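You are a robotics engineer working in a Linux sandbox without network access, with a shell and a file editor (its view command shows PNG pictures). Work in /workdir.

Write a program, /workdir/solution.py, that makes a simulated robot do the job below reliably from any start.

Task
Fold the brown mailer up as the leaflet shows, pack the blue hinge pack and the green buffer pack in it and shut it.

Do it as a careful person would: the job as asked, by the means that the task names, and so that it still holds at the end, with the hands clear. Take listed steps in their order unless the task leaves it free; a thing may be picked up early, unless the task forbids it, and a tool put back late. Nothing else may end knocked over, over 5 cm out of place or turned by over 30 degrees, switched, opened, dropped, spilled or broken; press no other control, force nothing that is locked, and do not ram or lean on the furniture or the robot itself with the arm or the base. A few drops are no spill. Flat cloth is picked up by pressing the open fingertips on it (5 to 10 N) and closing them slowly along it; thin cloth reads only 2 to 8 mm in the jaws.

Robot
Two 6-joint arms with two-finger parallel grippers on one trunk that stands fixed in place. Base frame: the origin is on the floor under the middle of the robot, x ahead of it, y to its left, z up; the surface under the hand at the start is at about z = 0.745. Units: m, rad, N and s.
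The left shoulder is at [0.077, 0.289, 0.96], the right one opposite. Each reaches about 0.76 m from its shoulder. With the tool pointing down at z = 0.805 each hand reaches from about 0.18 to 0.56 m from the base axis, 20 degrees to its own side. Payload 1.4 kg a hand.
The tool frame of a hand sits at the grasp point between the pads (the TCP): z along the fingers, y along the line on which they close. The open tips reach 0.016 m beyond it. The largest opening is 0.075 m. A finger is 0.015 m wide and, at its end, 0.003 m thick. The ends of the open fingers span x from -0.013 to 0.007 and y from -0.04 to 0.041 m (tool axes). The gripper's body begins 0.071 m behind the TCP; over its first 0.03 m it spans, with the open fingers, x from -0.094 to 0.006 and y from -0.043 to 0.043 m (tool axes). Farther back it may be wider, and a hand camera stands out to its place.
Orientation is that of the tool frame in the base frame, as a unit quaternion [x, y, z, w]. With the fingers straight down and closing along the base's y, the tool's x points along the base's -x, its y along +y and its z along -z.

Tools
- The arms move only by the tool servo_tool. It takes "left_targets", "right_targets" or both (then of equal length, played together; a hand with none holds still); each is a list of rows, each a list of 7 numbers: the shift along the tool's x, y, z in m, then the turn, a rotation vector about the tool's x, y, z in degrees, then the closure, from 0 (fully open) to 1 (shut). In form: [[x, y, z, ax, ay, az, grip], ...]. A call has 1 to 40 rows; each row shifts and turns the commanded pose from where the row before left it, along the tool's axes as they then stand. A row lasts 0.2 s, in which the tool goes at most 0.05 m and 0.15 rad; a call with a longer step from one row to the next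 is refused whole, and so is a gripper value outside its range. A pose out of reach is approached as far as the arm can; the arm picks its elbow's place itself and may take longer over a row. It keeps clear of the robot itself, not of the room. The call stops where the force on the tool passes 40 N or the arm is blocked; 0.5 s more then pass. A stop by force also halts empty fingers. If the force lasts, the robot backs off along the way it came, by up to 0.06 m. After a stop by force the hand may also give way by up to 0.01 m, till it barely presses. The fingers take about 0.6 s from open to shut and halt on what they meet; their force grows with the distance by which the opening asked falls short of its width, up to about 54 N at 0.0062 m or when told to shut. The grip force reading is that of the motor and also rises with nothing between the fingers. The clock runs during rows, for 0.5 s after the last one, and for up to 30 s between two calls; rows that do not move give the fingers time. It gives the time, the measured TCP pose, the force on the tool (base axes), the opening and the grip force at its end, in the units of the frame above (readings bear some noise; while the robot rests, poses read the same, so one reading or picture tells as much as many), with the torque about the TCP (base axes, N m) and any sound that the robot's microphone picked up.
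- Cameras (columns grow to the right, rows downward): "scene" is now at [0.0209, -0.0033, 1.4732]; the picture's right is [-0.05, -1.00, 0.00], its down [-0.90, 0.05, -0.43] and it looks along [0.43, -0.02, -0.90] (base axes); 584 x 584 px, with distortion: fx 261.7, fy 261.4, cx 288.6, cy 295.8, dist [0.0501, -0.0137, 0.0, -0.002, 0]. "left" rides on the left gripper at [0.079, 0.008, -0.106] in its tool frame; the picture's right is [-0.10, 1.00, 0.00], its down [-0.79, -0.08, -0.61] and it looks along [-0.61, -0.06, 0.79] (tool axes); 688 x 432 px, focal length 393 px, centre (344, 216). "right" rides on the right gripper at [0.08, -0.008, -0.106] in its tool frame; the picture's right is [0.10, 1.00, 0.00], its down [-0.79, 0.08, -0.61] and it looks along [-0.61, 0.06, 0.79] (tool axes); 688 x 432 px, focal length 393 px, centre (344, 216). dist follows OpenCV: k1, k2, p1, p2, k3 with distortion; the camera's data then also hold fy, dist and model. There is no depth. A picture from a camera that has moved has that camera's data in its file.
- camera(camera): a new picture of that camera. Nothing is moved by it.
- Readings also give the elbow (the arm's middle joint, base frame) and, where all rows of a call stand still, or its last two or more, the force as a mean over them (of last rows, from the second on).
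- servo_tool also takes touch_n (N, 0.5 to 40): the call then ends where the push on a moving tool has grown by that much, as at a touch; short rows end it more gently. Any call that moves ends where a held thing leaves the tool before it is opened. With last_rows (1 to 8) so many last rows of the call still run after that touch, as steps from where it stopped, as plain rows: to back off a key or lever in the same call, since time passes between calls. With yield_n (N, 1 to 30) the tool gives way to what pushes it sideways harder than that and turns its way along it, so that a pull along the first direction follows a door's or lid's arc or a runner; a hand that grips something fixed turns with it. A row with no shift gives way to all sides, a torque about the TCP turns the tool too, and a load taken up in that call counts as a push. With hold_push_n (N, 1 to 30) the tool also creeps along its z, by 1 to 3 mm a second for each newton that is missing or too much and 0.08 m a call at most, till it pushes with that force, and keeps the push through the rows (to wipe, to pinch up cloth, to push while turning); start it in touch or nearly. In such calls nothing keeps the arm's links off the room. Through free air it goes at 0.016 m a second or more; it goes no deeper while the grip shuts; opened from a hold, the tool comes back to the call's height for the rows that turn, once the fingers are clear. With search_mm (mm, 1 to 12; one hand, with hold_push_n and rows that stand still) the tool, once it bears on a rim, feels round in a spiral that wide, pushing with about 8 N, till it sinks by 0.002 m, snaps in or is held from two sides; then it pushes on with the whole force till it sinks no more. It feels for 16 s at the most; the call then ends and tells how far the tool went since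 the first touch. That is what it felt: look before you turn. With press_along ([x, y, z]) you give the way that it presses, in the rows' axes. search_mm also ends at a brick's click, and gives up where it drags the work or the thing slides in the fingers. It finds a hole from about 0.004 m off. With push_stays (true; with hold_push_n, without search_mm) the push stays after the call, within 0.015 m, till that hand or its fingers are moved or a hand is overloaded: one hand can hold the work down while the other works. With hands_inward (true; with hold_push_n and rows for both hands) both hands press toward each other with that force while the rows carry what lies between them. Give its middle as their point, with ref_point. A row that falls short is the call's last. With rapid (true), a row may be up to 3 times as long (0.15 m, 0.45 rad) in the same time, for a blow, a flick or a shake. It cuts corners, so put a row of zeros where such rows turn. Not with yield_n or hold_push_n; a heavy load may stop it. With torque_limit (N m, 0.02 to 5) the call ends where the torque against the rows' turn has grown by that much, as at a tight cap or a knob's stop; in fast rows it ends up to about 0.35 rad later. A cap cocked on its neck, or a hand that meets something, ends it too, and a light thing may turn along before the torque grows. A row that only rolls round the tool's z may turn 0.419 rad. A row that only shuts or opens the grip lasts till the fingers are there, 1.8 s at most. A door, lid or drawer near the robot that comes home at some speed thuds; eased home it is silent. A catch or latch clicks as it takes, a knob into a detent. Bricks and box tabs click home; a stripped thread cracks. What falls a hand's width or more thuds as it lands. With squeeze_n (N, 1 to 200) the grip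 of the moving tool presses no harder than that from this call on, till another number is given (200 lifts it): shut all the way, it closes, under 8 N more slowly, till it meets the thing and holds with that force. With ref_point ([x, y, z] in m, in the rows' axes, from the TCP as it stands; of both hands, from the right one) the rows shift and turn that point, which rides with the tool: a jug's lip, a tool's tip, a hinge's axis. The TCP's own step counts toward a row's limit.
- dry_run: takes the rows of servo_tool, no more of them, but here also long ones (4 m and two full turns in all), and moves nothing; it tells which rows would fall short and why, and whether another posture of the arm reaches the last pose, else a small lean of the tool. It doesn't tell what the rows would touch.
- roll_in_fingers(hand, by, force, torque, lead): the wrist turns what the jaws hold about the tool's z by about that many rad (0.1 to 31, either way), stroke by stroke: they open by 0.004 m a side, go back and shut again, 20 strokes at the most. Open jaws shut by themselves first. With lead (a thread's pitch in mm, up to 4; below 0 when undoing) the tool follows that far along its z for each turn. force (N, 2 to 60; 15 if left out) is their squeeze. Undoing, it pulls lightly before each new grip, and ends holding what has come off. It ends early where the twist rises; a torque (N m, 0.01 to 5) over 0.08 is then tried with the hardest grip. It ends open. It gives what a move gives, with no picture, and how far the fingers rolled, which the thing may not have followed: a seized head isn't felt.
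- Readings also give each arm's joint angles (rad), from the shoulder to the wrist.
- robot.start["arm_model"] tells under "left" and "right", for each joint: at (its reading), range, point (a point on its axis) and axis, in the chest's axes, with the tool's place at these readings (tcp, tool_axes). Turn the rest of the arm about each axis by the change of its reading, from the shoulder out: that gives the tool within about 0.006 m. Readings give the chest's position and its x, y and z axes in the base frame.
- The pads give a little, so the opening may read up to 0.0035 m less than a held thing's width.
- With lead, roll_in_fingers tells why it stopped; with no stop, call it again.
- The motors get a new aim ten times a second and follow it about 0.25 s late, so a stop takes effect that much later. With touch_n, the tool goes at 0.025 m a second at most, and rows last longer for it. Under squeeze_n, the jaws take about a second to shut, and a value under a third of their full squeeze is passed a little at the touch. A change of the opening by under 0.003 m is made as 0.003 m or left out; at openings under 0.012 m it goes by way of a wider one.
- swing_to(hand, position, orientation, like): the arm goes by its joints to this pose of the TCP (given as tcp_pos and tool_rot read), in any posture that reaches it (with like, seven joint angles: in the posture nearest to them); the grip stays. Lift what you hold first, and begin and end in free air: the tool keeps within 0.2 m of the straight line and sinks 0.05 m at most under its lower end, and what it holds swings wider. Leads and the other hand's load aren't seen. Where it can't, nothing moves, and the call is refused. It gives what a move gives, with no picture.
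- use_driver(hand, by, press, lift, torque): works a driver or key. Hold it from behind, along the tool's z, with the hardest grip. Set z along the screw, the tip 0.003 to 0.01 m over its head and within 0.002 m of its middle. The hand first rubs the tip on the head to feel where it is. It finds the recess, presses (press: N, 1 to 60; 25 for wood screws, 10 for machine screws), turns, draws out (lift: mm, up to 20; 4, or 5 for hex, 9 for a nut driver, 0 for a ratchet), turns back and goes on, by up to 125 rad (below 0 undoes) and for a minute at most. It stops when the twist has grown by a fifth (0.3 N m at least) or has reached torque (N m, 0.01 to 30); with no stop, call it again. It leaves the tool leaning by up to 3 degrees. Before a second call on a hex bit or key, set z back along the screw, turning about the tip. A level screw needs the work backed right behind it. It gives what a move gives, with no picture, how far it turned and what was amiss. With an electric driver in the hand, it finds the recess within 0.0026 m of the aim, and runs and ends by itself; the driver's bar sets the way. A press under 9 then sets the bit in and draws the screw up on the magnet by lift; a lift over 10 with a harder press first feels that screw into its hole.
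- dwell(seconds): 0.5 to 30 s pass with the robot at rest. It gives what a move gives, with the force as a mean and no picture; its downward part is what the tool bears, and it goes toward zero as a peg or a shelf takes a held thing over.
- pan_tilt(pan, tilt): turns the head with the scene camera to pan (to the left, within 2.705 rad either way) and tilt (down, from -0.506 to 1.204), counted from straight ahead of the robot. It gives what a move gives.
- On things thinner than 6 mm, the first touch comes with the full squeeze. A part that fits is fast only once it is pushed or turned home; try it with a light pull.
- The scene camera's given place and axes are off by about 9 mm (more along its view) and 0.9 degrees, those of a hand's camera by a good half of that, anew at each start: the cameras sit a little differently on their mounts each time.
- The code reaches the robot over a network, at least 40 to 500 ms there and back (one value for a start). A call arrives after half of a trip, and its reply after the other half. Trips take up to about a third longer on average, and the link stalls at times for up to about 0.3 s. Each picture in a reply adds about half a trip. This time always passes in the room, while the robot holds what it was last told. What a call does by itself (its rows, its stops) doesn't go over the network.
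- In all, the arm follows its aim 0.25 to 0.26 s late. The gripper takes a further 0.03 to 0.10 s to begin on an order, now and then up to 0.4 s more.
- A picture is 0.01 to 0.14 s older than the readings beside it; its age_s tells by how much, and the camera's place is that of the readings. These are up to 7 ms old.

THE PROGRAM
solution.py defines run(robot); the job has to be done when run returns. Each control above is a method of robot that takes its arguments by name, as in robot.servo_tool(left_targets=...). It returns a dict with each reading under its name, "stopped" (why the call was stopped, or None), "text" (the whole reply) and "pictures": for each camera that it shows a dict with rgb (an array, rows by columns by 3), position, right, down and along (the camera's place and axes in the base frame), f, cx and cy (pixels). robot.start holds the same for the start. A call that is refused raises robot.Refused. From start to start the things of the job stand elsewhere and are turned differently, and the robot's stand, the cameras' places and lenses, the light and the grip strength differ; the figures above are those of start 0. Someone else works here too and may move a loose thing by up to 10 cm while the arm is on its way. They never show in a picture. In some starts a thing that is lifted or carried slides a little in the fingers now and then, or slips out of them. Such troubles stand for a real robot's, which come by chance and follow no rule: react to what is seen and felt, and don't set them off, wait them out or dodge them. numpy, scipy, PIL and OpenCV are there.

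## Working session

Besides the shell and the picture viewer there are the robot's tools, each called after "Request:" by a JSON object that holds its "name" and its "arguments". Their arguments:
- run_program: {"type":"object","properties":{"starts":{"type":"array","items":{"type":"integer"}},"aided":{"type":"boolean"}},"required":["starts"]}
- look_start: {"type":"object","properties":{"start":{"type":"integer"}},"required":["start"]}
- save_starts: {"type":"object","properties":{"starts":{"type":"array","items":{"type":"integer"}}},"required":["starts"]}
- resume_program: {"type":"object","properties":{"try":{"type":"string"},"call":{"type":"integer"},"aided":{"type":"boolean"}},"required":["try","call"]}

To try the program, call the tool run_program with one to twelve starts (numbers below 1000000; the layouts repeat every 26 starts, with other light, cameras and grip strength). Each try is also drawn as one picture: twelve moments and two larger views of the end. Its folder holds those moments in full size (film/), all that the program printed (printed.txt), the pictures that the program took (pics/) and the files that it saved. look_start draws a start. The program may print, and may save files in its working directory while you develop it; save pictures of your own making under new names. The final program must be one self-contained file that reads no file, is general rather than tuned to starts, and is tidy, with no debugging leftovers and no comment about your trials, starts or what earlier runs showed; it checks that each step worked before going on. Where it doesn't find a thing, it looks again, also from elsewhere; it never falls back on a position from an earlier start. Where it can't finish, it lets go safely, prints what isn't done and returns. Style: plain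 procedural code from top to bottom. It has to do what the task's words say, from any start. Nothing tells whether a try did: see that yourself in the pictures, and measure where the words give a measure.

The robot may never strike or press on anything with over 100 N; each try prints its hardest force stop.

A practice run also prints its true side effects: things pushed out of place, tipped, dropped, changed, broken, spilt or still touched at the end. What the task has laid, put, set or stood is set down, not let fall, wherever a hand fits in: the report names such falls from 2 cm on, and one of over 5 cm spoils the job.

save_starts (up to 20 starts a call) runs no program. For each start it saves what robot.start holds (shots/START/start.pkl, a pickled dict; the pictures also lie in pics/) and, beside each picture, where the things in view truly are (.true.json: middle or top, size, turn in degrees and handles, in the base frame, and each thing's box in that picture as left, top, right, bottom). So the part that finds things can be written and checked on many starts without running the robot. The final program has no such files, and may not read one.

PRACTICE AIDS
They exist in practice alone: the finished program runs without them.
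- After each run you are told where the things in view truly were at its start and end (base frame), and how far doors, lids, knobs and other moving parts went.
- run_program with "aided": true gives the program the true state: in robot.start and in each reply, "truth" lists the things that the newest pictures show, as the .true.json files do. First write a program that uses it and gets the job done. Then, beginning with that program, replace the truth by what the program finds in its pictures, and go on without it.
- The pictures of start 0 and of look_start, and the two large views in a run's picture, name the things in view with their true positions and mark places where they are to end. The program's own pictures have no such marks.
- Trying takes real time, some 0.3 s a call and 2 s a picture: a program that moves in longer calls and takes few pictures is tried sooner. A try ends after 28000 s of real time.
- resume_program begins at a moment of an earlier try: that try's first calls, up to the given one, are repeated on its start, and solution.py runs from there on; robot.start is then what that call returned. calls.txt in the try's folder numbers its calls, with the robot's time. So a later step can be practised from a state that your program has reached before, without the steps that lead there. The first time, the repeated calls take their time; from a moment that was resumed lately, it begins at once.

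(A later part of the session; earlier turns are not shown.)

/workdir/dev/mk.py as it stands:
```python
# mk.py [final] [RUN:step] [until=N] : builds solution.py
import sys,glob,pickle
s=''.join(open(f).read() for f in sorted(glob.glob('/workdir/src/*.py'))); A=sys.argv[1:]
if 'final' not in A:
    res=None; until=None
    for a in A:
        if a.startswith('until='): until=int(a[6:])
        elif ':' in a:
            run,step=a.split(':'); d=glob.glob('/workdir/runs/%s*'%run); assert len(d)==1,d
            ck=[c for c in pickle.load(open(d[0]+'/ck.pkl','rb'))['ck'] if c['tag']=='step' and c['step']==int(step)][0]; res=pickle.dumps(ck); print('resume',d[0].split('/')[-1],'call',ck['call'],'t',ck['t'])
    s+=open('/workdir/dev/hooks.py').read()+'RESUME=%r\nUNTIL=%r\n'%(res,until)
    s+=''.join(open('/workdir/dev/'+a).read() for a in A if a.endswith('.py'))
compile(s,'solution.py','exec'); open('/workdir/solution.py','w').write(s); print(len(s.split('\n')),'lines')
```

```bash
cd /workdir && cat src/d_walls.py
```

```text
# ------------------------------------------------------------------------------ holding and lifting

def bear_on(hand, x, y, tool, gap, force):
    """Holds flat card down with the fingertips."""
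    go(hand, at((x, y, 130), tool, gap), at((x, y, 14)))
    go(hand, at((x, y, 3)), pressing(at((x, y, 3)), force), step=4)


def brace(hand):
    bear_on(hand, 0, 42, pointing(-90, 30, -90), 52.5, 14)


def lift_off(hand, x=0, y=10, z=130):
    """Eases a hand off what it bears on, takes it away by this much and parks it."""
    position = where(hand)
    go(hand, at(position), at(position + [x, y, z]))
    park(hand)


def flick(hand, edge, width, gap, top):
    """Bends up a flat flap: one fingertip is drawn onto its edge and whipped up, which hooks it."""
    tool = pointing(-90, 20)

    def fingertip(inward, z):
        return at(vec(edge[0], edge[1] - inward, z) - tool[:, 1] * gap / 2, tool, gap)

    def on_arc(angle):
        return fingertip(width - (width - 11) * cos(angle), 2 + (width - 11) * sin(angle))

    for _ in range(3):
        go(hand, fingertip(-4, max(50, where(hand)[2] - 40)), fingertip(-4, 12))
        go(hand, fingertip(-4, 1), pressing(fingertip(-4, 1), 2.5), step=4)
        table = min(8, where(hand)[2] - fingertip(0, 0).position[2])
        go(hand, pressing(fingertip(-2, table), 2), pressing(fingertip(25, table), 1.5), step=4)
        wait(1)
        go(hand, fingertip(width - (width - 25) * cos(45), table + width * sin(45)), step=100, rapid=True)
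        wait(0.5)
        if where(hand)[1] - aim(hand).position[1] > 6.5:
            break
        go(hand, fingertip(-15, 45), fingertip(-15, 70))
    go(hand, on_arc(55), on_arc(65), on_arc(top), step=10)
    wait(2)
    go(hand, on_arc(60), on_arc(45), fingertip(-15, 55), fingertip(-25, 75))


# ------------------------------------------------------------------------- the front and back walls

FRONT, BACK = -1, 1

# Corners of the hand camera and of the gripper's body, in the tool's axes.
BULK = np.array([(96, y, z) for y in (-20, 20) for z in (-116, -146)]
                + [(x, y, -83) for x in (6, -94) for y in (-45, 45)])


def on_ear(end, wall, ear, up, out, slant=20, gap=None):
    """The jaws round the ear of an end wall, so far up the wall and out along the ear."""
    upward = vec(end * cos(wall), 0, sin(wall))
    outward = vec(-end * sin(wall) * sin(ear), cos(ear), cos(wall) * sin(ear))
    z, x = -outward * cos(slant) - upward * sin(slant), outward * sin(slant) - upward * cos(slant)
    position = vec(end * 66.5, 105, 1.5) + upward * up + outward * out
    return at(position, np.column_stack([x, np.cross(z, x), z]), gap)


def by_back_ear(wall, ear, clearance, x=0):
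    """The back wall held by its ear, with the mailer lifted as far as the gripper's bulk needs."""
    point = on_ear(BACK, wall, ear, 45, 38)
    return moved(point, x=x, z=max(0, clearance - (BULK @ point.tool.T + point.position)[:, 2].min()))


def on_front_wall(angle, up, gap=None):
    return on_ear(FRONT, angle, 0, up, -135, 90, gap)


def draw_in_blank(hand):
    """Strokes the flat blank to where the hands reach all round it; it follows about half the way.

    A stroke beside the blank's middle also turns it, here a little towards the other hand.
    """
    for _ in range(7):
        way = vec(min(0, 300 - S.box['x']), np.clip(S.box['y'], -100, 100) - S.box['y'])
        length = np.linalg.norm(way)
        if length < 12:
            return
        x, y = rot_z(-S.box['yaw'])[:2, :2] @ way * [1, SIDE[hand]] / length
        aside = np.clip(350 * (-2 - SIDE[hand] * S.box['yaw']) / length, -40, 40)
        stroke = vec(x, y) * (length + 26)
        bear_on(hand, 90 + aside * y, -aside * x, pointing(0, 28), 0, 4)
        go(hand, moved(aim(hand), *stroke), step=8)
        lift_off(hand)
        note_shift(hand, *stroke / 2)
        survey()
    raise RuntimeError('the blank has not come along')


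def bend_up_back_ear(hand):
    """Gets the flat blank's back ear off the table, as a handle for the back wall."""
    beside = on_ear(BACK, 0, 36, 42, 90, 0, 38)
    bear_on(OTHER[hand], 20, 30, pointing(-90, 30), 0, 14)
    for _ in range(5):
        flick(hand, (95, 165), 60, OPEN, 84)
        go(hand, beside, on_ear(BACK, 0, 36, 42, 38, 0))
        lifted = pinch(hand)
        go(hand, at(gap=38), beside, moved(beside, z=40))
        if lifted:
            break
    require(lifted, 'the back ear cannot be lifted')
    lift_off(OTHER[hand])
    S.box[f'{hand} back ear'] = 36


def raise_back_wall(hand):
    """Overbends the back wall by its ear, then swings it back so that the front comes off the table."""
    wall, ear = S.box['back'], S.box[f'{hand} back ear']
    go(hand, on_ear(BACK, wall, ear, 45, 85, 0, 38), on_ear(BACK, wall, ear, 45, 38))
    require(pinch(hand), 'the back ear is not in the jaws')
    shift = 420 - S.box['x']
    swing = ((20, 33, 10, 0), (45, 25, 20, 0), (70, 15, 25, 0), (90, 5, 25, shift / 3),
             (110, 0, 20, shift * 2 / 3), (130, -8, 22, shift), (148, -18, 22, shift))
    go(hand, *(by_back_ear(*pose) for pose in swing if pose[0] > wall), step=10, turn=4)
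    note_shift(hand, shift)
    S.box.update({'back': 77, 'lid': 1, f'{hand} back ear': 8})
    require(opening(hand) > 1, 'the back ear has slipped out of the jaws')
    wait(28)
    swing = ((130, -8, 22), (110, 0, 20), (90, 5, 20), (75, 12, 15), (58, 20, 10))
    go(hand, *(by_back_ear(*pose) for pose in swing), step=10, turn=4)
    note_shift(hand, 12, -4, 3.3)


def raise_front_wall(hand):
    """Takes the front wall while the other hand keeps it off the table, and folds it up."""
    other = OTHER[hand]
    around = on_front_wall(47, 34, OPEN)
    go(hand, moved(around, x=-45, z=110))
    for _ in range(3):
        go(hand, moved(around, x=-45, z=12))
        go(hand, moved(around, z=8), step=8)
        if pinch(hand):
            break
        go(hand, at(gap=OPEN), moved(around, x=-45, z=12))
        go(other, moved(aim(other), z=5), step=4)
    require(opening(hand) < 10, 'the front wall is not in the jaws')
    go(other, by_back_ear(74, 16, 6), step=10, turn=3)
    held = aim(other)
    go(other, at(gap=22))
    go(other, at(held.position - 70 * held.tool[:, 2] + [0, 0, 10]))
    park(other)
    shift = vec(408 - S.box['x'], SIDE[hand] * (np.clip(S.box['y'], -130, 130) - S.box['y']), 0)
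    turn, way = -S.box['yaw'] * SIDE[hand], []
    for angle, share in ((60, 0), (75, 0.3), (90, 0.7), (105, 1)):
        point, turned = on_front_wall(angle, 30), rot_z(share * turn)
        way.append(at(turned @ point.position + share * shift + [0, 0, 2], turned @ point.tool))
    go(hand, *way, step=10, turn=4)
    note_shift(hand, *shift[:2], turn)
    go(hand, on_front_wall(85, 30), on_front_wall(58, 30), step=10, turn=4)
    go(hand, at(gap=22))
    go(hand, on_front_wall(58, 120))


def raise_end_walls():
    hand = S.lead
    survey({'back': 0}, {'back': 40}, {'back': 75})
    if S.box['back'] < 20:
        S.box['back'] = 0
        draw_in_blank(OTHER[hand])
        bend_up_back_ear(hand)
        survey()
        S.box['back'] = 0
    raise_back_wall(hand)
    raise_front_wall(OTHER[hand])
    survey({'front': 50}, {'front': 0})
    require(S.box['front'] > 25 and S.box['back'] > 55, 'an end wall has not stayed up')


def crease_front_wall():
    """Pushes the front wall far over, so that it stays nearly upright."""
    hand, tool = OTHER[S.lead], pointing(0, 20, -90)

    def behind_wall(angle, up=50, force=0):
        return at((-66.5 - up * cos(angle) - 4.5 * sin(angle), -40, 1.5 + up * sin(angle) - 4.5 * cos(angle)),
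                  tool, 0, vec(sin(angle), 0, cos(angle)) * force)

    survey()
    bear_on(OTHER[hand], 0, 205, pointing(-90, 30), 0, 22)
    go(hand, at((-135, -40, 100), tool, 0), at((-130, -40, 45)))
    swing = (30, 45, 60, 80, 100, 120, 135, 146)
    go(hand, *(behind_wall(angle, force=angle / 45) for angle in swing), step=10)
    wait(10)
    go(hand, behind_wall(130), behind_wall(110, 55), behind_wall(80, 60), at((-100, -40, 120)))
    park(hand)
    lift_off(OTHER[hand])
    survey({'front': 79}, {'front': 50})
    require(S.box['front'] > 65, 'the front wall has not stayed up')


# ---------------------------------------------------------------------------------------- the ears

def behind_ear(end, wall, ear, up, out, tool=None):
    """The shut fingertips against the outer face of an ear."""
    share = np.interp(ear, (50, 110), (0, 1))
    if tool is None and end == FRONT:
        tool = pointing(-85 + 10 * share, 50, -20 - 25 * share)
    elif tool is None:
        tool = pointing(-90 + 30 * share, 50, 45 * share)
    outside = vec(end * sin(wall) * cos(ear), sin(ear), -cos(wall) * cos(ear))
    return at(on_ear(end, wall, ear, up, out).position + 4.5 * outside, tool, 0)


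def push_in_ear(hand, end, wall):
    """Folds an ear in, pushing low on it so that its wall is not bent."""
    start = behind_ear(end, wall, -28 if end == FRONT else -15, 18, 56)
    go(hand, moved(start, y=70, z=90), moved(start, y=35, z=10), start)
    swing = ((0, 18, 50), (20, 18, 47), (40, 20, 45), (60, 22, 45),
             (80, 23, 45), (100, 23, 45), (120, 23, 45), (135, 23, 45))
    go(hand, *(behind_ear(end, wall, *pose) for pose in swing), step=12)
    wait(3)
    back = [behind_ear(end, wall, ear, 23, 45) for ear in (120, 95, 65)]
    go(hand, *back, moved(back[-1], y=50, z=40), step=15)
    go(hand, moved(aim(hand), y=20, z=60))


def overbend_ear(hand, end):
    """Folds an ear further in, once its wall is held upright by the other side."""
    tool = pointing(-90, 30, -95) if end == FRONT else pointing(-42, 40, -90)
    swing = [behind_ear(end, 88, ear, 40, 46, tool) for ear in (35, 55, 75, 95, 115, 135, 158)]
    go(hand, moved(swing[0], y=20, z=70), swing[0])
    go(hand, *swing[1:], step=12)
    wait(8)
    go(hand, *swing[5:1:-1], moved(swing[2], y=25, z=70), step=15)


def fold_ears(hand):
    survey()
    brace(OTHER[hand])
    push_in_ear(hand, FRONT, 78)
    push_in_ear(hand, BACK, S.box['back'])
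    park(hand)
    lift_off(OTHER[hand])
    S.box[f'{hand} front ear'] = 70
    survey({f'{hand} back ear': 72}, {f'{hand} back ear': 10})
    require(S.box['back'] > 60, 'the back wall has fallen')
    require(S.box[f'{hand} back ear'] > 50, f'the {hand} back ear has not stayed in')
    require(seen_from_side(hand, f'{hand} front ear', (70, 0)), f'the {hand} front ear has not stayed in')


# ----------------------------------------------------------------------------------- the side walls

def across(y, z, lean, gap, pitch=28, x=-14):
    """The jaws closing across a side wall, leant outwards and pitched to keep clear of the lid."""
    return at((x, y, z), rot_x(-lean) @ pointing(0, pitch), gap)


def spanning(inner, outer):
    """The jaws with their two fingertips at these (y, z)."""
    (y, z), span = (vec(*inner) + outer) / 2, vec(*outer) - inner
    return across(y, z, -np.degrees(np.arctan2(span[1], span[0])), np.linalg.norm(span))


def outer_tip_at(y, z, lean, gap):
    return across(y - gap / 2 * cos(lean), z + gap / 2 * sin(lean), lean, gap, pitch=25)


def inner_tip_at(y, z, lean, gap):
    return across(y + gap / 2 * cos(lean), z - gap / 2 * sin(lean), lean, gap)


def on_strip(outer, bend, along, under=0):
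    """The (y, z) of a point on the side strip, so far beyond the top of its outer wall."""
    return (108 + 68 * cos(outer) + along * cos(outer + bend) + under * sin(outer + bend),
            1.5 + 68 * sin(outer) + along * sin(outer + bend) - under * cos(outer + bend))


def by_strip(outer, bend, along=42, gap=0):
    return across(*on_strip(outer, bend, along), 90 - outer - bend, gap, pitch=25)


def on_inner_wall(drop, along):
    """The (y, z) of a point on the inner wall as it turns down from the top of the outer one."""
    return 101 - along * cos(drop) - 1.5 * sin(drop), 69.5 - along * sin(drop) + 1.5 * cos(drop)


def lift_strip(hand):
    """Gets a side strip off the table and creases it, so that it stays raised."""
    for _ in range(6):
        flick(hand, (0, 248), 72, 30, 75)
        go(hand, outer_tip_at(275, 50, 45, 60), outer_tip_at(266, 4, 55, 60), outer_tip_at(222, 4, 55, 60),
           step=12)
        if pinch(hand):
            break
        go(hand, at(gap=52), outer_tip_at(275, 50, 45, 60))
    require(opening(hand) > 1, f'the {hand} side strip cannot be lifted')
    swing = ((15, 28), (30, 20), (45, 15), (60, 12), (80, 10))
    go(hand, *(by_strip(*pose) for pose in swing), step=12, turn=4)
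    wait(5)
    go(hand, by_strip(60, 12), by_strip(40, 12), step=12, turn=4)
    go(hand, at(gap=30))
    go(hand, by_strip(40, 10, 95, 30), inner_tip_at(270, 90, 48, 0))


def stand_up_strip(hand):
    """Pushes the strip up from below till one finger is behind the outer wall and one over the rest."""
    go(hand, inner_tip_at(270, 50, 52, 0), inner_tip_at(262, 18, 52, 0), inner_tip_at(235, 25, 54, 0),
       inner_tip_at(*on_strip(20, 15, 37, 3), 56, 0))
    go(hand, inner_tip_at(*on_strip(40, 20, 37, 3), 58, 20), inner_tip_at(*on_strip(60, 22, 37, 3), 60, 45),
       inner_tip_at(*on_strip(80, 25, 37, 3), 62, 62), spanning((86, 99), (116, 45)),
       spanning((71, 83), (111, 42)), step=10, turn=4)


def crease_strip(hand):
    go(hand, spanning((67, 72), (111, 39)), spanning((66, 62), (111, 36)), spanning((68, 52), (111, 32)),
       step=10, turn=4)
    wait(10)


def roll_in_strip(hand):
    """Rolls the inner wall down over the ears, then pinches the double wall and slides it into its slots."""
    roll = ((32, 50, 111, 25), (45, 56, 111, 18), (60, 56, 111, 15), (72, 56, 111, 14), (80, 56, 109.5, 12))
    go(hand, *(spanning(on_inner_wall(drop, along), outer) for drop, along, *outer in roll),
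       across(103, 14, 0, 10), step=8, turn=3)
    S.heard = ''
    for _ in range(3):
        go(hand, at(gap=0), squeeze_n=200)
        wait(1)
        go(hand, across(104.5, 28, 0, 0), step=4, turn=2)
        go(hand, at(gap=0), squeeze_n=18)
        go(hand, *(pressing(across(104.5, 22 - force / 3, 0, 0), force) for force in (8, 16, 20)), step=4)
        wait(2)
        go(hand, at(where(hand)), step=4)
        if 'click' in S.heard:
            break
        go(hand, at(gap=16), across(104.5, 24, 0, 16), step=4)
    go(hand, at(gap=24), squeeze_n=200)
    lift_off(hand, -10, 0, 100)


def clamp_ears(hand):
    """Holds the mailer down and its end walls upright by the ears of the side that is still open."""
    go(hand, at((0, 200, 170), pointing(-90, 20, 45), OPEN), at((0, 92, 100), pointing(-90, 50, 90)))
    go(hand, at((0, 92, 76)), pressing(at((0, 92, 73)), 5), step=4)
    go(hand, pressing(at((0, 92, 72)), 12), pressing(at((0, 92, 68), gap=24), 20), step=0.7)


def unclamp_ears(hand):
    position = where(hand)
    go(hand, at(position), at(position + [0, 10, 40]), at((0, 200, 170), pointing(-90, 20, 45)))
    park(hand)


def grip_side_wall(hand, force=0, x=-14):
    """Holds the tray by a finished side wall, bearing down with a force."""
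    go(hand, across(104.5, 130, 0, 30, x=x), across(104.5, 45, 0, 30, x=x))
    require(pinch(hand), f'the {hand} side wall is not in the jaws')
    go(hand, pressing(aim(hand), force), step=4)


def free_side_wall(hand):
    go(hand, at(where(hand)))
    go(hand, at(gap=30))
    lift_off(hand, -20, 0, 100)


def survey_side(hand):
    """Looks at a side strip; tells whether it is locked in."""
    names = [f'{hand} {part}' for part in ('outer', 'top', 'inner')]
    stages = ((90, 90, 90), (70, 60, 70), (50, 45, 60), (35, 10, 10), (1, 1, 1))
    survey(*(dict(zip(names, angles)) for angles in stages))
    return S.box[names[0]] > 82


def fold_side_wall(order):
    """Rolls the first or the second side strip up over its ears and locks it into the floor."""
    hand = S.lead if order == 'first' else OTHER[S.lead]
    other = OTHER[hand]
    if not survey_side(hand):
        flat = S.box[f'{hand} outer'] < 20
        if order == 'first':
            brace(other)
        else:
            grip_side_wall(other, 14)
        if flat and order == 'second':
            overbend_ear(hand, FRONT)
            overbend_ear(hand, BACK)
        if flat:
            lift_strip(hand)
        stand_up_strip(hand)
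        if order == 'first':
            lift_off(other)
            clamp_ears(other)
        crease_strip(hand)
        if order == 'first':
            unclamp_ears(other)
        roll_in_strip(hand)
        if order == 'second':
            free_side_wall(other)
        S.box.update({'front': 88, 'back': 88, f'{hand} front ear': 90, f'{hand} back ear': 90})
        require(survey_side(hand), f'the {hand} side wall has not locked')
    go(hand, at((0, 103, 130), pointing(0, 22, -90), 0), at((0, 103, 85)))
    go(hand, at((0, 103, 73)), pressing(at((0, 103, 72)), 22), step=4)
    wait(2)
    go(hand, at((0, 103, 72)), at((0, 103, 130)))
    require(survey_side(hand), f'the {hand} side wall has not locked')


def centre_mailer():
    """Sees to it that the tray stands where both hands reach all round it; returns a view of it."""
    for _ in range(3):
        view = survey()
        if np.hypot(S.box['x'] - 420, S.box['y']) < 15 and abs(S.box['yaw']) < 6:
            return view
        grip_side_wall(S.lead, x=-36)
        S.box.update(x=420, y=0, yaw=0)
        go(S.lead, across(104.5, 45, 0, 0, x=-36), step=12, turn=3)
        free_side_wall(S.lead)
    raise RuntimeError('the tray has not come along')
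```

```bash
cd /workdir && cat src/e_packs.py src/f_lid.py
```

```text
# ---------------------------------------------------------------------------------------- the packs

def to_mailer(hand, x, y, bearing):
    """A place on the table and a bearing, from the base frame to a hand's mailer frame."""
    axes, origin = frame_of(S.box)
    position = axes.T @ (vec(x, y, S.box['z']) - origin)
    return position * [1, SIDE[hand], 1], (bearing - S.box['yaw']) * SIDE[hand]


def can_take(hand, point):
    """Whether a hand reaches a pose, with its bulk clear of the tray and of the upright lid."""
    position, tool = pose_at(hand, joints_for(hand, point.position, point.tool, S.arm[hand].home))
    x, y, z = (BULK @ tool.T + position).T
    misses = np.linalg.norm([position - point.position, rotation_vector(tool @ point.tool.T)], axis=1)
    return misses.max() < 2 and not np.any((y < 128) & (x > -85) & (z < 90) | (y < 175) & (x > 45))


def hovering(grasp):
    return at(grasp.position + grasp.tool @ [30, 0, -78], grasp.tool, OPEN)


def plan_grasp(hand, place, pitch):
    """A pitched grasp across a pack's width that keeps the hand's camera off the robot, or None."""
    x, y, bearing = place
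    bearing = (bearing + 90) % 180 - 90
    for heading in (bearing, bearing - np.copysign(180, bearing)):
        middle, azimuth = to_mailer(hand, x, y, heading)
        grasp = at(middle + [0, 0, 7], pointing(azimuth, pitch, azimuth), OPEN)
        camera = x - (96 * cos(pitch) + 162 * sin(pitch)) * cos(heading) - 20 * abs(sin(heading))
        poses = (grasp, moved(grasp, z=70), grasp if pitch else hovering(grasp))
        if camera > TRUNK and abs(heading) < 120 and all(can_take(hand, pose) for pose in poses):
            return grasp
    return None


def drag_pack(hand, start, end):
    """Slides a pack with the shut fingertips on its top; one that leans or stands on edge is laid flat."""
    way = ((min(start[0], -8), max(start[1], 200), 130), (*start, 75), (*start, 15))

    def merit(tool):
        nearest = S.box['x'] + start[0] + (BULK @ tool[0]).min()
        return min(nearest, TRUNK), sum(can_take(hand, at(position, tool)) for position in way)

    attitudes = ((0, 38), (-45, 42, -10), (-90, 20), (-90, 45), (-90, 20, -90))
    tool = max((pointing(*attitude) for attitude in attitudes), key=merit)
    go(hand, at(way[0], tool, 0), at(way[1]))
    for z in range(60, 0, -8):
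        go(hand, at((*start, z)), step=5)
        if where(hand)[2] > z + 4:
            break
    go(hand, pressing(at((*start, where(hand)[2])), 4), pressing(at((*end, 22)), 4), step=6)
    lag = np.clip(end - where(hand)[:2], -20, 20)
    go(hand, moved(aim(hand), *lag), step=4)
    lift_off(hand, -15, 0, 110)


def search_pack(name):
    """A hand and a place where it can take a pack. One that lies badly is first drawn into the open."""
    for _ in range(3):
        view = centre_mailer()
        place, spot = find_pack(view, name), spot_of(view, name)
        for hand in HANDS:
            for x, y in ((330, 330), (470, 330), (400, 450), (300, 200)):
                if place is None and spot is None:
                    go(hand, at(to_mailer(hand, x, SIDE[hand] * y, 0)[0] + [0, 0, 220], pointing(0, 0), OPEN))
                    view = look(hand)
                    place, spot = find_pack(view, name), spot_of(view, name)
            park(hand)
        require(place or spot is not None, f'the {name} is not to be seen')
        x, y = to_mailer('left', *place)[0][:2] if place else spot
        hand = 'left' if y > 0 else 'right'
        if place and abs(y) > 190 and plan_grasp(hand, place, 0):
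            return hand, place
        drag_pack(hand, (x, abs(y)), (np.clip(x, -50, -10), 300 if abs(abs(y) - 300) > 40 else 370))
    raise RuntimeError(f'the {name} cannot be taken as it lies')


def look_closely(hand, name, place):
    """A pack's place as the hand's camera sees it from just above; the pack may have been moved."""
    for _ in range(3):
        upright = plan_grasp(hand, place, 0)
        require(upright, f'the {name} lies out of reach')
        go(hand, moved(hovering(upright), z=50), hovering(upright))
        before, place = place, find_pack(look(hand), name)
        require(place, f'the {name} is not where it was')
        if np.hypot(place[0] - before[0], place[1] - before[1]) < 15:
            break
    return place


def offset_in_jaws(hand, name):
    """How far the middle of the held pack lies ahead of the fingertips, judged by its near end."""
    width, length, _ = PACKS[name][0]
    require(abs(opening(hand) - width) < 6, f'the {name} is not in the jaws')
    position, tool = pose_at(hand, settled_joints(hand))
    points = coloured_points(look(hand), name, max(0, position[2] - 5)) * [1, SIDE[hand], 1] - position
    ahead = points[np.abs(points @ tool[:, 1]) < width / 3] @ np.cross(tool[:, 1], [0, 0, 1])
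    offset = np.percentile(ahead, 1) + length / 2 if len(ahead) > 500 else np.inf
    require(abs(offset) < 14, f'the {name} sits badly in the jaws')
    return offset


def take_pack(hand, name, grasp):
    require(grasp, f'the {name} lies out of reach')
    go(hand, moved(grasp, z=70), moved(grasp, z=30))
    go(hand, grasp, step=10)
    go(hand, at(gap=0), squeeze_n=20)
    offset_in_jaws(hand, name)


def put_in(name, y):
    """Lays a pack lengthwise in the tray, this far to the left of its middle.

    The hand is pitched to clear the upright lid. A pack that cannot be taken so is first turned square.
    """
    hand, place = search_pack(name)
    place = look_closely(hand, name, place)
    if plan_grasp(hand, place, 28) is None:
        take_pack(hand, name, plan_grasp(hand, place, 0))
        aside = SIDE[hand] * np.clip(aim(hand).position[1], 280, 380)
        place = (S.box['x'] - 20, S.box['y'] + aside, S.box['yaw'])
        go(hand, at(to_mailer(hand, *place)[0] + [0, 0, 7], pointing(0, 0)), step=12)
        go(hand, at(gap=OPEN), squeeze_n=200)
        go(hand, moved(aim(hand), z=80))
        place = look_closely(hand, name, place)
    take_pack(hand, name, plan_grasp(hand, place, 28))
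    held = aim(hand)
    go(hand, moved(held, z=25), at((-8, max(240, held.position[1]), 35), pointing(0, 28)), at((-8, 230, 35)))
    spot = vec(4 - offset_in_jaws(hand, name), SIDE[hand] * y)
    for way in (((-8, 180, 102), (-8, spot[1], 102)), ((*spot, 70), (*spot, 35))):
        go(hand, *map(at, way))
        require(opening(hand) > 40, f'the {name} has slipped out of the jaws')
    go(hand, at((*(2 * spot - where(hand)[:2]), 9)), step=5)
    go(hand, at(gap=opening(hand) + 10), squeeze_n=200)
    go(hand, moved(aim(hand), x=-19, z=120), moved(aim(hand), x=-30, y=200, z=130))


def in_tray(spot):
    return spot is not None and (np.abs(spot) < (75, 100)).all()


def pack(name):
    """Gets a pack into its own half of the tray, clear of the walls where the lid's flaps go in."""
    view = survey()
    spot, other = (spot_of(view, each) for each in sorted(PACKS, key=lambda each: each != name))
    if not in_tray(spot):
        side = -other[1] if in_tray(other) else 1 if spot is None else spot[1]
        put_in(name, np.copysign(37, side))
        require(in_tray(spot_of(survey(), name)), f'the {name} is not in the tray')

# ------------------------------------------------------------------------------------------ the lid

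def on_lid(lid, point):
    """A point on the lid at this angle, given from the middle of its hinge with the lid upright."""
    return vec(66.5, 0, 70) + rot_y(-lid) @ point


def on_tuck(lid, tuck, y, along, outside=0):
    return on_lid(lid, vec(0, y, 128) + rot_y(-tuck) @ vec(outside, 0, along))


def by_tuck(lid, tuck, y=66, gap=None):
    """The jaws round the tuck flap, from the side."""
    return at(on_tuck(lid, tuck, y, 32), rot_y(-lid - tuck) @ pointing(-90, 75, -90), gap)


def by_wing(wing, along=32, gap=None):
    """The jaws round a wing of the upright lid."""
    point = vec(-along * sin(wing), 97 + along * cos(wing), 72)
    return at(on_lid(0, point), pointing(wing - 90, 62, wing - 90), gap)


def behind_wing(wing, gap=40):
    """One fingertip against the outer face of a wing, the other one behind the lid."""
    point = vec(-34 * sin(wing) + 2 * cos(wing) + gap / 2, 97 + 34 * cos(wing) + 2 * sin(wing), 58)
    return at(on_lid(0, point), pointing(-90, 74, -90), gap)


def squeezing_wing(wing):
    """The jaws closing a wing towards the lid."""
    gap = 36 * sin(wing) + 5
    return at(on_lid(0, vec(1.5 - gap / 2, 97 + 36 * cos(wing), 58)), pointing(-90, 74, -90), gap)


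def behind_lid(lid, force=0):
    return at(on_lid(lid, vec(5, 30, 100)), pointing(-104, 56, -104), 0, rot_y(-lid) @ [-force, 0, 0])


def front_tip_on_tuck(lid, tuck, pitch):
    tool = pointing(0, pitch, -90)
    return at(on_tuck(lid, tuck, 22, 36, 1.5) + 29 * tool[:, 1], tool, 58)


def astride(lid, tuck, force):
    """One fingertip on the tuck flap and one on the lid, so that the jaws set the angle between them."""
    front, back = on_tuck(lid, tuck, 22, 36, 1.5), on_lid(lid, vec(1.5, 22, 96))
    span = back - front
    tool = pointing(0, np.degrees(np.arctan2(span[2], span[0])), -90)
    return at((front + back) / 2, tool, np.linalg.norm(span), (force, 0, -force / 3))


def back_tip_on_lid(lid, pitch, gap, force):
    tool = pointing(0, pitch, -90)
    return pressing(at(on_lid(lid, vec(1.5, 22, 96)) - tool[:, 1] * gap / 2, tool, gap), force)


def steady(hand, x=-30):
    """Holds the tray down by the top of a side wall, whose outer edge nests between the fingertips."""
    for y in (106, 102, 110):
        top = across(y, 71, 30, 5, pitch=20, x=x)
        go(hand, moved(top, y=45, z=70), moved(top, z=15))
        go(hand, moved(top, z=3), pressing(top, 7), step=4)
        if where(hand)[2] > 57:
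            go(hand, pressing(top, 25))
        if where(hand)[2] > 50:
            return
        go(hand, at(where(hand)), at(where(hand) + [0, 20, 90]))
    raise RuntimeError(f'the {hand} hand slips off the side wall')


def fold_tuck(hand):
    centre_mailer()
    grip_side_wall(OTHER[hand], 18, -36)
    tuck = S.box['tuck']
    go(hand, by_tuck(0, tuck, 170, 45), by_tuck(0, tuck))
    require(pinch(hand), 'the tuck flap is not in the jaws')
    go(hand, *(by_tuck(-angle / 7, angle) for angle in range(20, 141, 20) if angle > tuck), step=12)
    wait(10)
    go(hand, by_tuck(-10, 115), by_tuck(-3, 95), by_tuck(3, 78), step=12)
    go(hand, at(gap=37))
    go(hand, by_tuck(0, 78, 170))
    park(hand)
    free_side_wall(OTHER[hand])
    survey({'tuck': 75}, {'tuck': 45}, {'tuck': 10})
    require(S.box['tuck'] > 55, 'the tuck flap has not stayed bent')


def fold_wing(hand):
    """Bends a wing of the lid in, then squeezes it right over so that it stays square."""
    name = f'{hand} wing'
    centre_mailer()
    steady(OTHER[hand])
    if S.box[name] < 30:
        go(hand, by_wing(0, 110, 45), by_wing(0))
        require(pinch(hand), f'the {name} is not in the jaws')
        go(hand, *(by_wing(angle) for angle in (20, 40, 60, 82)), step=12)
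        wait(8)
        go(hand, by_wing(62), by_wing(45), step=12)
        go(hand, at(gap=30))
        go(hand, by_wing(40, 105))
    start = behind_wing(20)
    go(hand, moved(start, -20, 70, 10), moved(start, y=40), moved(start, y=5))
    go(hand, *(behind_wing(angle) for angle in (40, 60, 80, 100, 120)), step=10)
    go(hand, *(squeezing_wing(angle) for angle in (130, 140, 162)), step=8)
    wait(10)
    go(hand, squeezing_wing(135), behind_wing(110, 44), behind_wing(80, 46), step=10)
    go(hand, moved(behind_wing(80, 46), y=80, z=20))
    park(hand)
    lift_off(OTHER[hand], 0, 50, 60)
    survey({name: 88}, {name: 45}, {name: 10})
    require(S.box[name] > 80, f'the {name} has not stayed in')


def measure_lid(hand):
    """Looks at the lid from the side; from above, a half-open lid has the outline of a shut one."""
    survey(*({'lid': angle} for angle in (1, 20, 35, 89)))
    return seen_from_side(hand, 'lid', range(91, -10, -2))


def tip_lid(hand):
    """Pushes the lid over till its wings are in the tray, so that it stays half shut."""
    survey(*({'lid': angle} for angle in (1, 20, 35)))
    steady(OTHER[hand], 15)
    start = behind_lid(-8)
    go(hand, moved(start, 10, 130, 20), moved(start, y=60), start)
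    go(hand, *(behind_lid(angle, 3) for angle in (10, 25, 40, 55, 66)), step=10)
    wait(10)
    go(hand, behind_lid(55), behind_lid(35), moved(behind_lid(35), y=90, z=50))
    park(hand)
    lift_off(OTHER[hand], 0, 50, 60)
    require(measure_lid(OTHER[hand]) > 25, 'the lid has not stayed tipped')


def shut_lid(hand):
    """Bends the tuck flap under, leads it down behind the front wall and presses the lid home."""
    survey()
    steady(OTHER[hand], -5)
    start = front_tip_on_tuck(20, 75, 18)
    go(hand, at(start.position + [-20, 60, 40], pointing(0, 30, -90), start.gap), moved(start, z=20))
    go(hand, *(front_tip_on_tuck(lid, 78, pitch) for lid, pitch in ((30, 15), (40, 12), (48, 10))), step=8)
    go(hand, astride(50, 90, 1), astride(50, 105, 2.5), astride(52, 122, 3.5), step=6, turn=4)
    go(hand, astride(62, 120, 3.5), astride(69, 116, 3), step=6, turn=3)
    go(hand, back_tip_on_lid(72, 35, 48, 4), back_tip_on_lid(76, 18, 55, 4), back_tip_on_lid(80, 0, 58, 4),
       step=6, turn=4)
    go(hand, back_tip_on_lid(90, 0, 58, 4), back_tip_on_lid(91, 0, 58, 10), step=5)
    wait(25)
    go(hand, back_tip_on_lid(90, 0, 58, 0), back_tip_on_lid(80, 0, 58, 0), step=4)
    lift_off(hand, 0, 0, 90)
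    lift_off(OTHER[hand], 0, 50, 60)
    require(measure_lid(OTHER[hand]) > 78, 'the lid has not stayed shut')


# ------------------------------------------------------------------------------------------ the job

STEPS = [
    ('finding the mailer', calibrate),
    ('raising the front and back walls', raise_end_walls),
    ('creasing the front wall', crease_front_wall),
    ('folding in the left ears', fold_ears, 'left'),
    ('folding in the right ears', fold_ears, 'right'),
    ('locking the first side wall', fold_side_wall, 'first'),
    ('locking the second side wall', fold_side_wall, 'second'),
    ('centring the tray', centre_mailer),
    ('packing the blue hinge pack', pack, 'blue hinge pack'),
    ('packing the green buffer pack', pack, 'green buffer pack'),
    ('folding the tuck flap', fold_tuck, 'left'),
    ('folding in the left wing', fold_wing, 'left'),
    ('folding in the right wing', fold_wing, 'right'),
    ('tipping the lid', tip_lid, 'right'),
    ('shutting the lid', shut_lid, 'right'),
]


def let_go():
    """Sets down a pack, eases both hands, opens them a little, backs them out and parks them."""
    for hand in HANDS:
        if S.arm[hand].gap == 0 and opening(hand) > 40:
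            held = aim(hand)
            if play(hand, plan(hand, [moved(held, z=8 - held.position[2])], 5, 5)[0], touch_n=8) is not None:
                take_measured_pose(hand)
        go(hand, at(where(hand)), step=8)
        go(hand, at(gap=min(OPEN, opening(hand) + 20)), squeeze_n=200)
    for hand in HANDS:
        held = aim(hand)
        if held.position[2] < 170 or abs(held.position[1]) < 200:
            go(hand, at(held.position - 60 * held.tool[:, 2] + [0, 0, 10]), step=12)
            go(hand, moved(aim(hand), y=20, z=max(0, 130 - aim(hand).position[2])))
        park(hand)


def attempt(step, *arguments):
    """Runs a step, up to five times; returns what kept it from being done, or None."""
    for _ in range(5):
        try:
            step(*arguments)
            return None
        except Exception as trouble:
            reason = str(trouble)
        try:
            let_go()
        except (RuntimeError, S.robot.Refused):
            break
    return reason


def run(robot):
    set_up(robot)
    for index, (_, *step) in enumerate(STEPS):
        trouble = attempt(*step)
        if trouble:
            print(f'Not done, because {trouble}:', ', '.join(name for name, *_ in STEPS[index:]))
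            return
```

```bash
cd /workdir && awk 'length>110' src/*.py; python3 dev/mk.py; cat dev/s.sh
```

```text
1712 lines
#!/bin/bash
# s.sh RUN : short summary of each start
for d in /workdir/runs/$1*; do echo "## $(basename $d) flicks $(grep -c 'flick:16' $d/log.txt) $(grep -o 'misfit [0-9.]*' $d/log.txt | tr '\n' ' ')"; awk '/^== STEP/{s=$3} /FAILED|POOR|Traceback|Error|LID|^== END/||(/^  ! /&&!/heard: click, click/){print "  [" s "] " substr($0,1,170)}' $d/log.txt; done
```

Request:
{"name": "run_program", "arguments": {"starts": [120,121,122,123,124,125,126,127,128,129,130,131], "aided": true}}

```text
start 120: the program ran to its end; ended at 1184 s after 448 calls; force stops 0; side effects: none; picture: runs/085_start120/film.png
truly, at the start (base frame, m): brown mailer middle [0.375, 0.075, 0.746], turned -90.0 degrees; blue hinge pack middle [0.38, 0.419, 0.755], turned -84.0 degrees; brown mailer inside top [0.379, 0.075, 0.748], turned -90.0 degrees; green buffer pack middle [0.415, -0.283, 0.754], turned -57.0 degrees; brown mailer left outer wall middle [0.375, 0.217, 0.746], turned to 0.0 degrees (shut 90.0, open 0.0); brown mailer left front ear middle [0.276, 0.21, 0.746], turned to -0.0 degrees (shut 90.0, open 0.0); brown mailer left wall top middle [0.375, 0.255, 0.746], turned to 0.0 degrees (shut 90.0, open 0.0); brown mailer left inner wall middle [0.375, 0.292, 0.746], turned to 0.0 degrees (shut 90.0, open 0.0); brown mailer front wall middle [0.275, 0.075, 0.746], turned to 0.0 degrees (shut 90.0, open 0.0); brown mailer left back ear middle [0.474, 0.21, 0.746], turned to 0.0 degrees (shut 90.0, open 0.0); brown mailer right front ear middle [0.276, -0.06, 0.746], turned to -0.0 degrees (shut 90.0, open 0.0); brown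 mailer back wall middle [0.476, 0.075, 0.746], turned to -0.0 degrees (shut 90.0, open 0.0); brown mailer right outer wall middle [0.375, -0.067, 0.746], turned to 0.0 degrees (shut 90.0, open 0.0); brown mailer right wall top middle [0.375, -0.105, 0.746], turned to 0.0 degrees (shut 90.0, open 0.0); brown mailer right inner wall middle [0.375, -0.142, 0.746], turned to 0.0 degrees (shut 90.0, open 0.0); brown mailer left lid wing middle [0.576, 0.198, 0.746], turned to 0.0 degrees (shut 90.0, open 0.0)
truly, at the end (base frame, m): brown mailer left wall top middle [0.411, 0.117, 0.815], turned to 90.0 degrees (shut 90.0, open 0.0); brown mailer right wall top middle [0.419, -0.093, 0.815], turned to 87.2 degrees (shut 90.0, open 0.0); brown mailer left outer wall middle [0.411, 0.121, 0.781], turned to 89.6 degrees (shut 90.0, open 0.0); brown mailer right outer wall middle [0.42, -0.096, 0.781], turned to 89.6 degrees (shut 90.0, open 0.0); brown mailer left inner wall middle [0.411, 0.114, 0.781], turned to 89.4 degrees (shut 90.0, open 0.0); brown mailer right inner wall middle [0.419, -0.089, 0.781], turned to 92.2 degrees (shut 90.0, open 0.0); brown mailer left lid wing middle [0.412, 0.107, 0.787], turned to 94.2 degrees (shut 90.0, open 0.0); brown mailer right lid wing middle [0.419, -0.083, 0.787], turned to 93.6 degrees (shut 90.0, open 0.0); brown mailer front wall middle [0.348, 0.01, 0.78], turned to 89.2 degrees (shut 90.0, open 0.0); brown mailer lid middle [0.416, 0.012, 0.812], turned to 90.9 degrees (shut 90.0, open 0.0)
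truly, parts that move: brown mailer left outer wall turns from 90 (shut) to 0 (open) degrees: 0 at the start, 0 to 90.4 on the way, 89.6 at the end; brown mailer left front ear turns from 90 (shut) to 0 (open) degrees: -0 at the start, -3.2 to 154.7 on the way, 89.6 at the end; brown mailer left wall top turns from 90 (shut) to 0 (open) degrees: 0 at the start, 0 to 93.9 on the way, 90 at the end; brown mailer left inner wall turns from 90 (shut) to 0 (open) degrees: 0 at the start, 0 to 109 on the way, 89.4 at the end; brown mailer front wall turns from 90 (shut) to 0 (open) degrees: 0 at the start, 0 to 136.9 on the way, 89.2 at the end; brown mailer left back ear turns from 90 (shut) to 0 (open) degrees: 0 at the start, -1.1 to 156.3 on the way, 89.6 at the end; brown mailer right front ear turns from 90 (shut) to 0 (open) degrees: -0 at the start, -3.2 to 125.4 on the way, 89.6 at the end; brown mailer back wall turns from 90 (shut) to 0 (open) degrees: -0 at the start, -0 to 142.7 on the way, 91.1 at the end

start 121: the program ran to its end; ended at 1268 s after 447 calls; force stops 0; side effects: none; picture: runs/085_start121/film.png
truly, at the start (base frame, m): brown mailer middle [0.425, 0.025, 0.746], turned -90.0 degrees; blue hinge pack middle [0.436, 0.375, 0.755], turned -176.0 degrees; brown mailer inside top [0.429, 0.025, 0.748], turned -90.0 degrees; green buffer pack middle [0.492, -0.32, 0.754], turned -96.0 degrees; brown mailer right front ear middle [0.326, -0.11, 0.746], turned to -0.0 degrees (shut 90.0, open 0.0); brown mailer left front ear middle [0.326, 0.16, 0.746], turned to -0.0 degrees (shut 90.0, open 0.0); brown mailer left outer wall middle [0.425, 0.167, 0.746], turned to 0.0 degrees (shut 90.0, open 0.0); brown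 mailer left wall top middle [0.425, 0.205, 0.746], turned to 0.0 degrees (shut 90.0, open 0.0); brown mailer left inner wall middle [0.425, 0.242, 0.746], turned to 0.0 degrees (shut 90.0, open 0.0); brown mailer right outer wall middle [0.425, -0.117, 0.746], turned to 0.0 degrees (shut 90.0, open 0.0); brown mailer front wall middle [0.325, 0.025, 0.746], turned to 0.0 degrees (shut 90.0, open 0.0); brown mailer right wall top middle [0.425, -0.155, 0.746], turned to 0.0 degrees (shut 90.0, open 0.0); brown mailer right inner wall middle [0.425, -0.192, 0.746], turned to 0.0 degrees (shut 90.0, open 0.0); brown mailer left back ear middle [0.524, 0.16, 0.746], turned to 0.0 degrees (shut 90.0, open 0.0); brown mailer right back ear middle [0.524, -0.11, 0.746], turned to 0.0 degrees (shut 90.0, open 0.0); brown mailer back wall middle [0.526, 0.025, 0.746], turned to -0.0 degrees (shut 90.0, open 0.0)
truly, at the end (base frame, m): brown mailer right wall top middle [0.419, -0.096, 0.815], turned to 86.6 degrees (shut 90.0, open 0.0); brown mailer left wall top middle [0.412, 0.114, 0.815], turned to 89.9 degrees (shut 90.0, open 0.0); brown mailer right outer wall middle [0.419, -0.099, 0.781], turned to 89.6 degrees (shut 90.0, open 0.0); brown mailer left outer wall middle [0.412, 0.117, 0.781], turned to 89.6 degrees (shut 90.0, open 0.0); brown mailer right inner wall middle [0.419, -0.092, 0.781], turned to 92.8 degrees (shut 90.0, open 0.0); brown mailer left inner wall middle [0.412, 0.11, 0.781], turned to 89.5 degrees (shut 90.0, open 0.0); brown mailer right lid wing middle [0.419, -0.086, 0.787], turned to 94.6 degrees (shut 90.0, open 0.0); brown mailer left lid wing middle [0.412, 0.104, 0.787], turned to 94.4 degrees (shut 90.0, open 0.0); brown mailer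 front wall middle [0.349, 0.007, 0.78], turned to 89.2 degrees (shut 90.0, open 0.0); brown mailer lid middle [0.416, 0.009, 0.812], turned to 90.9 degrees (shut 90.0, open 0.0)
truly, parts that move: brown mailer right front ear turns from 90 (shut) to 0 (open) degrees: -0 at the start, -2.8 to 124.1 on the way, 89.6 at the end; brown mailer left front ear turns from 90 (shut) to 0 (open) degrees: -0 at the start, -2.8 to 152.6 on the way, 89.6 at the end; brown mailer left outer wall turns from 90 (shut) to 0 (open) degrees: 0 at the start, 0 to 90.4 on the way, 89.6 at the end; brown mailer left wall top turns from 90 (shut) to 0 (open) degrees: 0 at the start, 0 to 94.6 on the way, 89.9 at the end; brown mailer left inner wall turns from 90 (shut) to 0 (open) degrees: 0 at the start, 0 to 110 on the way, 89.5 at the end; brown mailer right outer wall turns from 90 (shut) to 0 (open) degrees: 0 at the start, 0 to 95.2 on the way, 89.6 at the end; brown mailer front wall turns from 90 (shut) to 0 (open) degrees: 0 at the start, 0 to 136.6 on the way, 89.2 at the end; brown mailer right wall top turns from 90 (shut) to 0 (open) degrees: 0 at the start, -0.2 to 90.1 on the way, 86.6 at the end

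start 122: the program ran to its end; ended at 1199 s after 453 calls; force stops 0; side effects: none; picture: runs/085_start122/film.png
truly, at the start (base frame, m): brown mailer middle [0.375, 0.075, 0.746], turned -90.0 degrees; blue hinge pack middle [0.37, 0.433, 0.755], turned -120.0 degrees; brown mailer inside top [0.379, 0.075, 0.748], turned -90.0 degrees; green buffer pack middle [0.399, -0.286, 0.754], turned -96.0 degrees; brown mailer left outer wall middle [0.375, 0.217, 0.746], turned to 0.0 degrees (shut 90.0, open 0.0); brown mailer left wall top middle [0.375, 0.255, 0.746], turned to 0.0 degrees (shut 90.0, open 0.0); brown mailer left front ear middle [0.276, 0.21, 0.746], turned to -0.0 degrees (shut 90.0, open 0.0); brown mailer left inner wall middle [0.375, 0.292, 0.746], turned to 0.0 degrees (shut 90.0, open 0.0); brown mailer right front ear middle [0.276, -0.06, 0.746], turned to -0.0 degrees (shut 90.0, open 0.0); brown mailer right wall top middle [0.375, -0.105, 0.746], turned to 0.0 degrees (shut 90.0, open 0.0); brown mailer right outer wall middle [0.375, -0.067, 0.746], turned to 0.0 degrees (shut 90.0, open 0.0); brown mailer right inner wall middle [0.375, -0.142, 0.746], turned to 0.0 degrees (shut 90.0, open 0.0); brown mailer left back ear middle [0.474, 0.21, 0.746], turned to 0.0 degrees (shut 90.0, open 0.0); brown mailer front wall middle [0.275, 0.075, 0.746], turned to 0.0 degrees (shut 90.0, open 0.0); brown mailer back wall middle [0.476, 0.075, 0.746], turned to -0.0 degrees (shut 90.0, open 0.0); brown mailer right back ear middle [0.474, -0.06, 0.746], turned to 0.0 degrees (shut 90.0, open 0.0)
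truly, at the end (base frame, m): brown mailer left wall top middle [0.407, 0.094, 0.815], turned to 89.4 degrees (shut 90.0, open 0.0); brown mailer right wall top middle [0.405, -0.116, 0.815], turned to 86.4 degrees (shut 90.0, open 0.0); brown mailer left outer wall middle [0.407, 0.098, 0.781], turned to 89.6 degrees (shut 90.0, open 0.0); brown mailer right outer wall middle [0.405, -0.119, 0.781], turned to 89.6 degrees (shut 90.0, open 0.0); brown mailer left inner wall middle [0.407, 0.091, 0.781], turned to 90.0 degrees (shut 90.0, open 0.0); brown mailer right inner wall middle [0.405, -0.112, 0.781], turned to 93.0 degrees (shut 90.0, open 0.0); brown mailer left lid wing middle [0.407, 0.085, 0.787], turned to 92.3 degrees (shut 90.0, open 0.0); brown mailer right lid wing middle [0.405, -0.106, 0.787], turned to 93.4 degrees (shut 90.0, open 0.0); brown mailer front wall middle [0.339, -0.01, 0.78], turned to 89.2 degrees (shut 90.0, open 0.0); brown mailer lid middle [0.406, -0.011, 0.812], turned to 90.9 degrees (shut 90.0, open 0.0)
truly, parts that move: brown mailer left outer wall turns from 90 (shut) to 0 (open) degrees: 0 at the start, 0 to 90.4 on the way, 89.6 at the end; brown mailer left wall top turns from 90 (shut) to 0 (open) degrees: 0 at the start, 0 to 96.1 on the way, 89.4 at the end; brown mailer left front ear turns from 90 (shut) to 0 (open) degrees: -0 at the start, -3.4 to 152.1 on the way, 89.6 at the end; brown mailer left inner wall turns from 90 (shut) to 0 (open) degrees: 0 at the start, 0 to 111.1 on the way, 90 at the end; brown mailer right front ear turns from 90 (shut) to 0 (open) degrees: -0 at the start, -3.4 to 124.3 on the way, 89.6 at the end; brown mailer right wall top turns from 90 (shut) to 0 (open) degrees: 0 at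 the start, -0.1 to 90.2 on the way, 86.4 at the end; brown mailer right outer wall turns from 90 (shut) to 0 (open) degrees: 0 at the start, -0.2 to 94.4 on the way, 89.6 at the end; brown mailer right inner wall turns from 90 (shut) to 0 (open) degrees: 0 at the start, 0 to 110.4 on the way, 93 at the end

start 123: the program ran to its end; ended at 1226 s after 442 calls; force stops 0; side effects: none; picture: runs/085_start123/film.png
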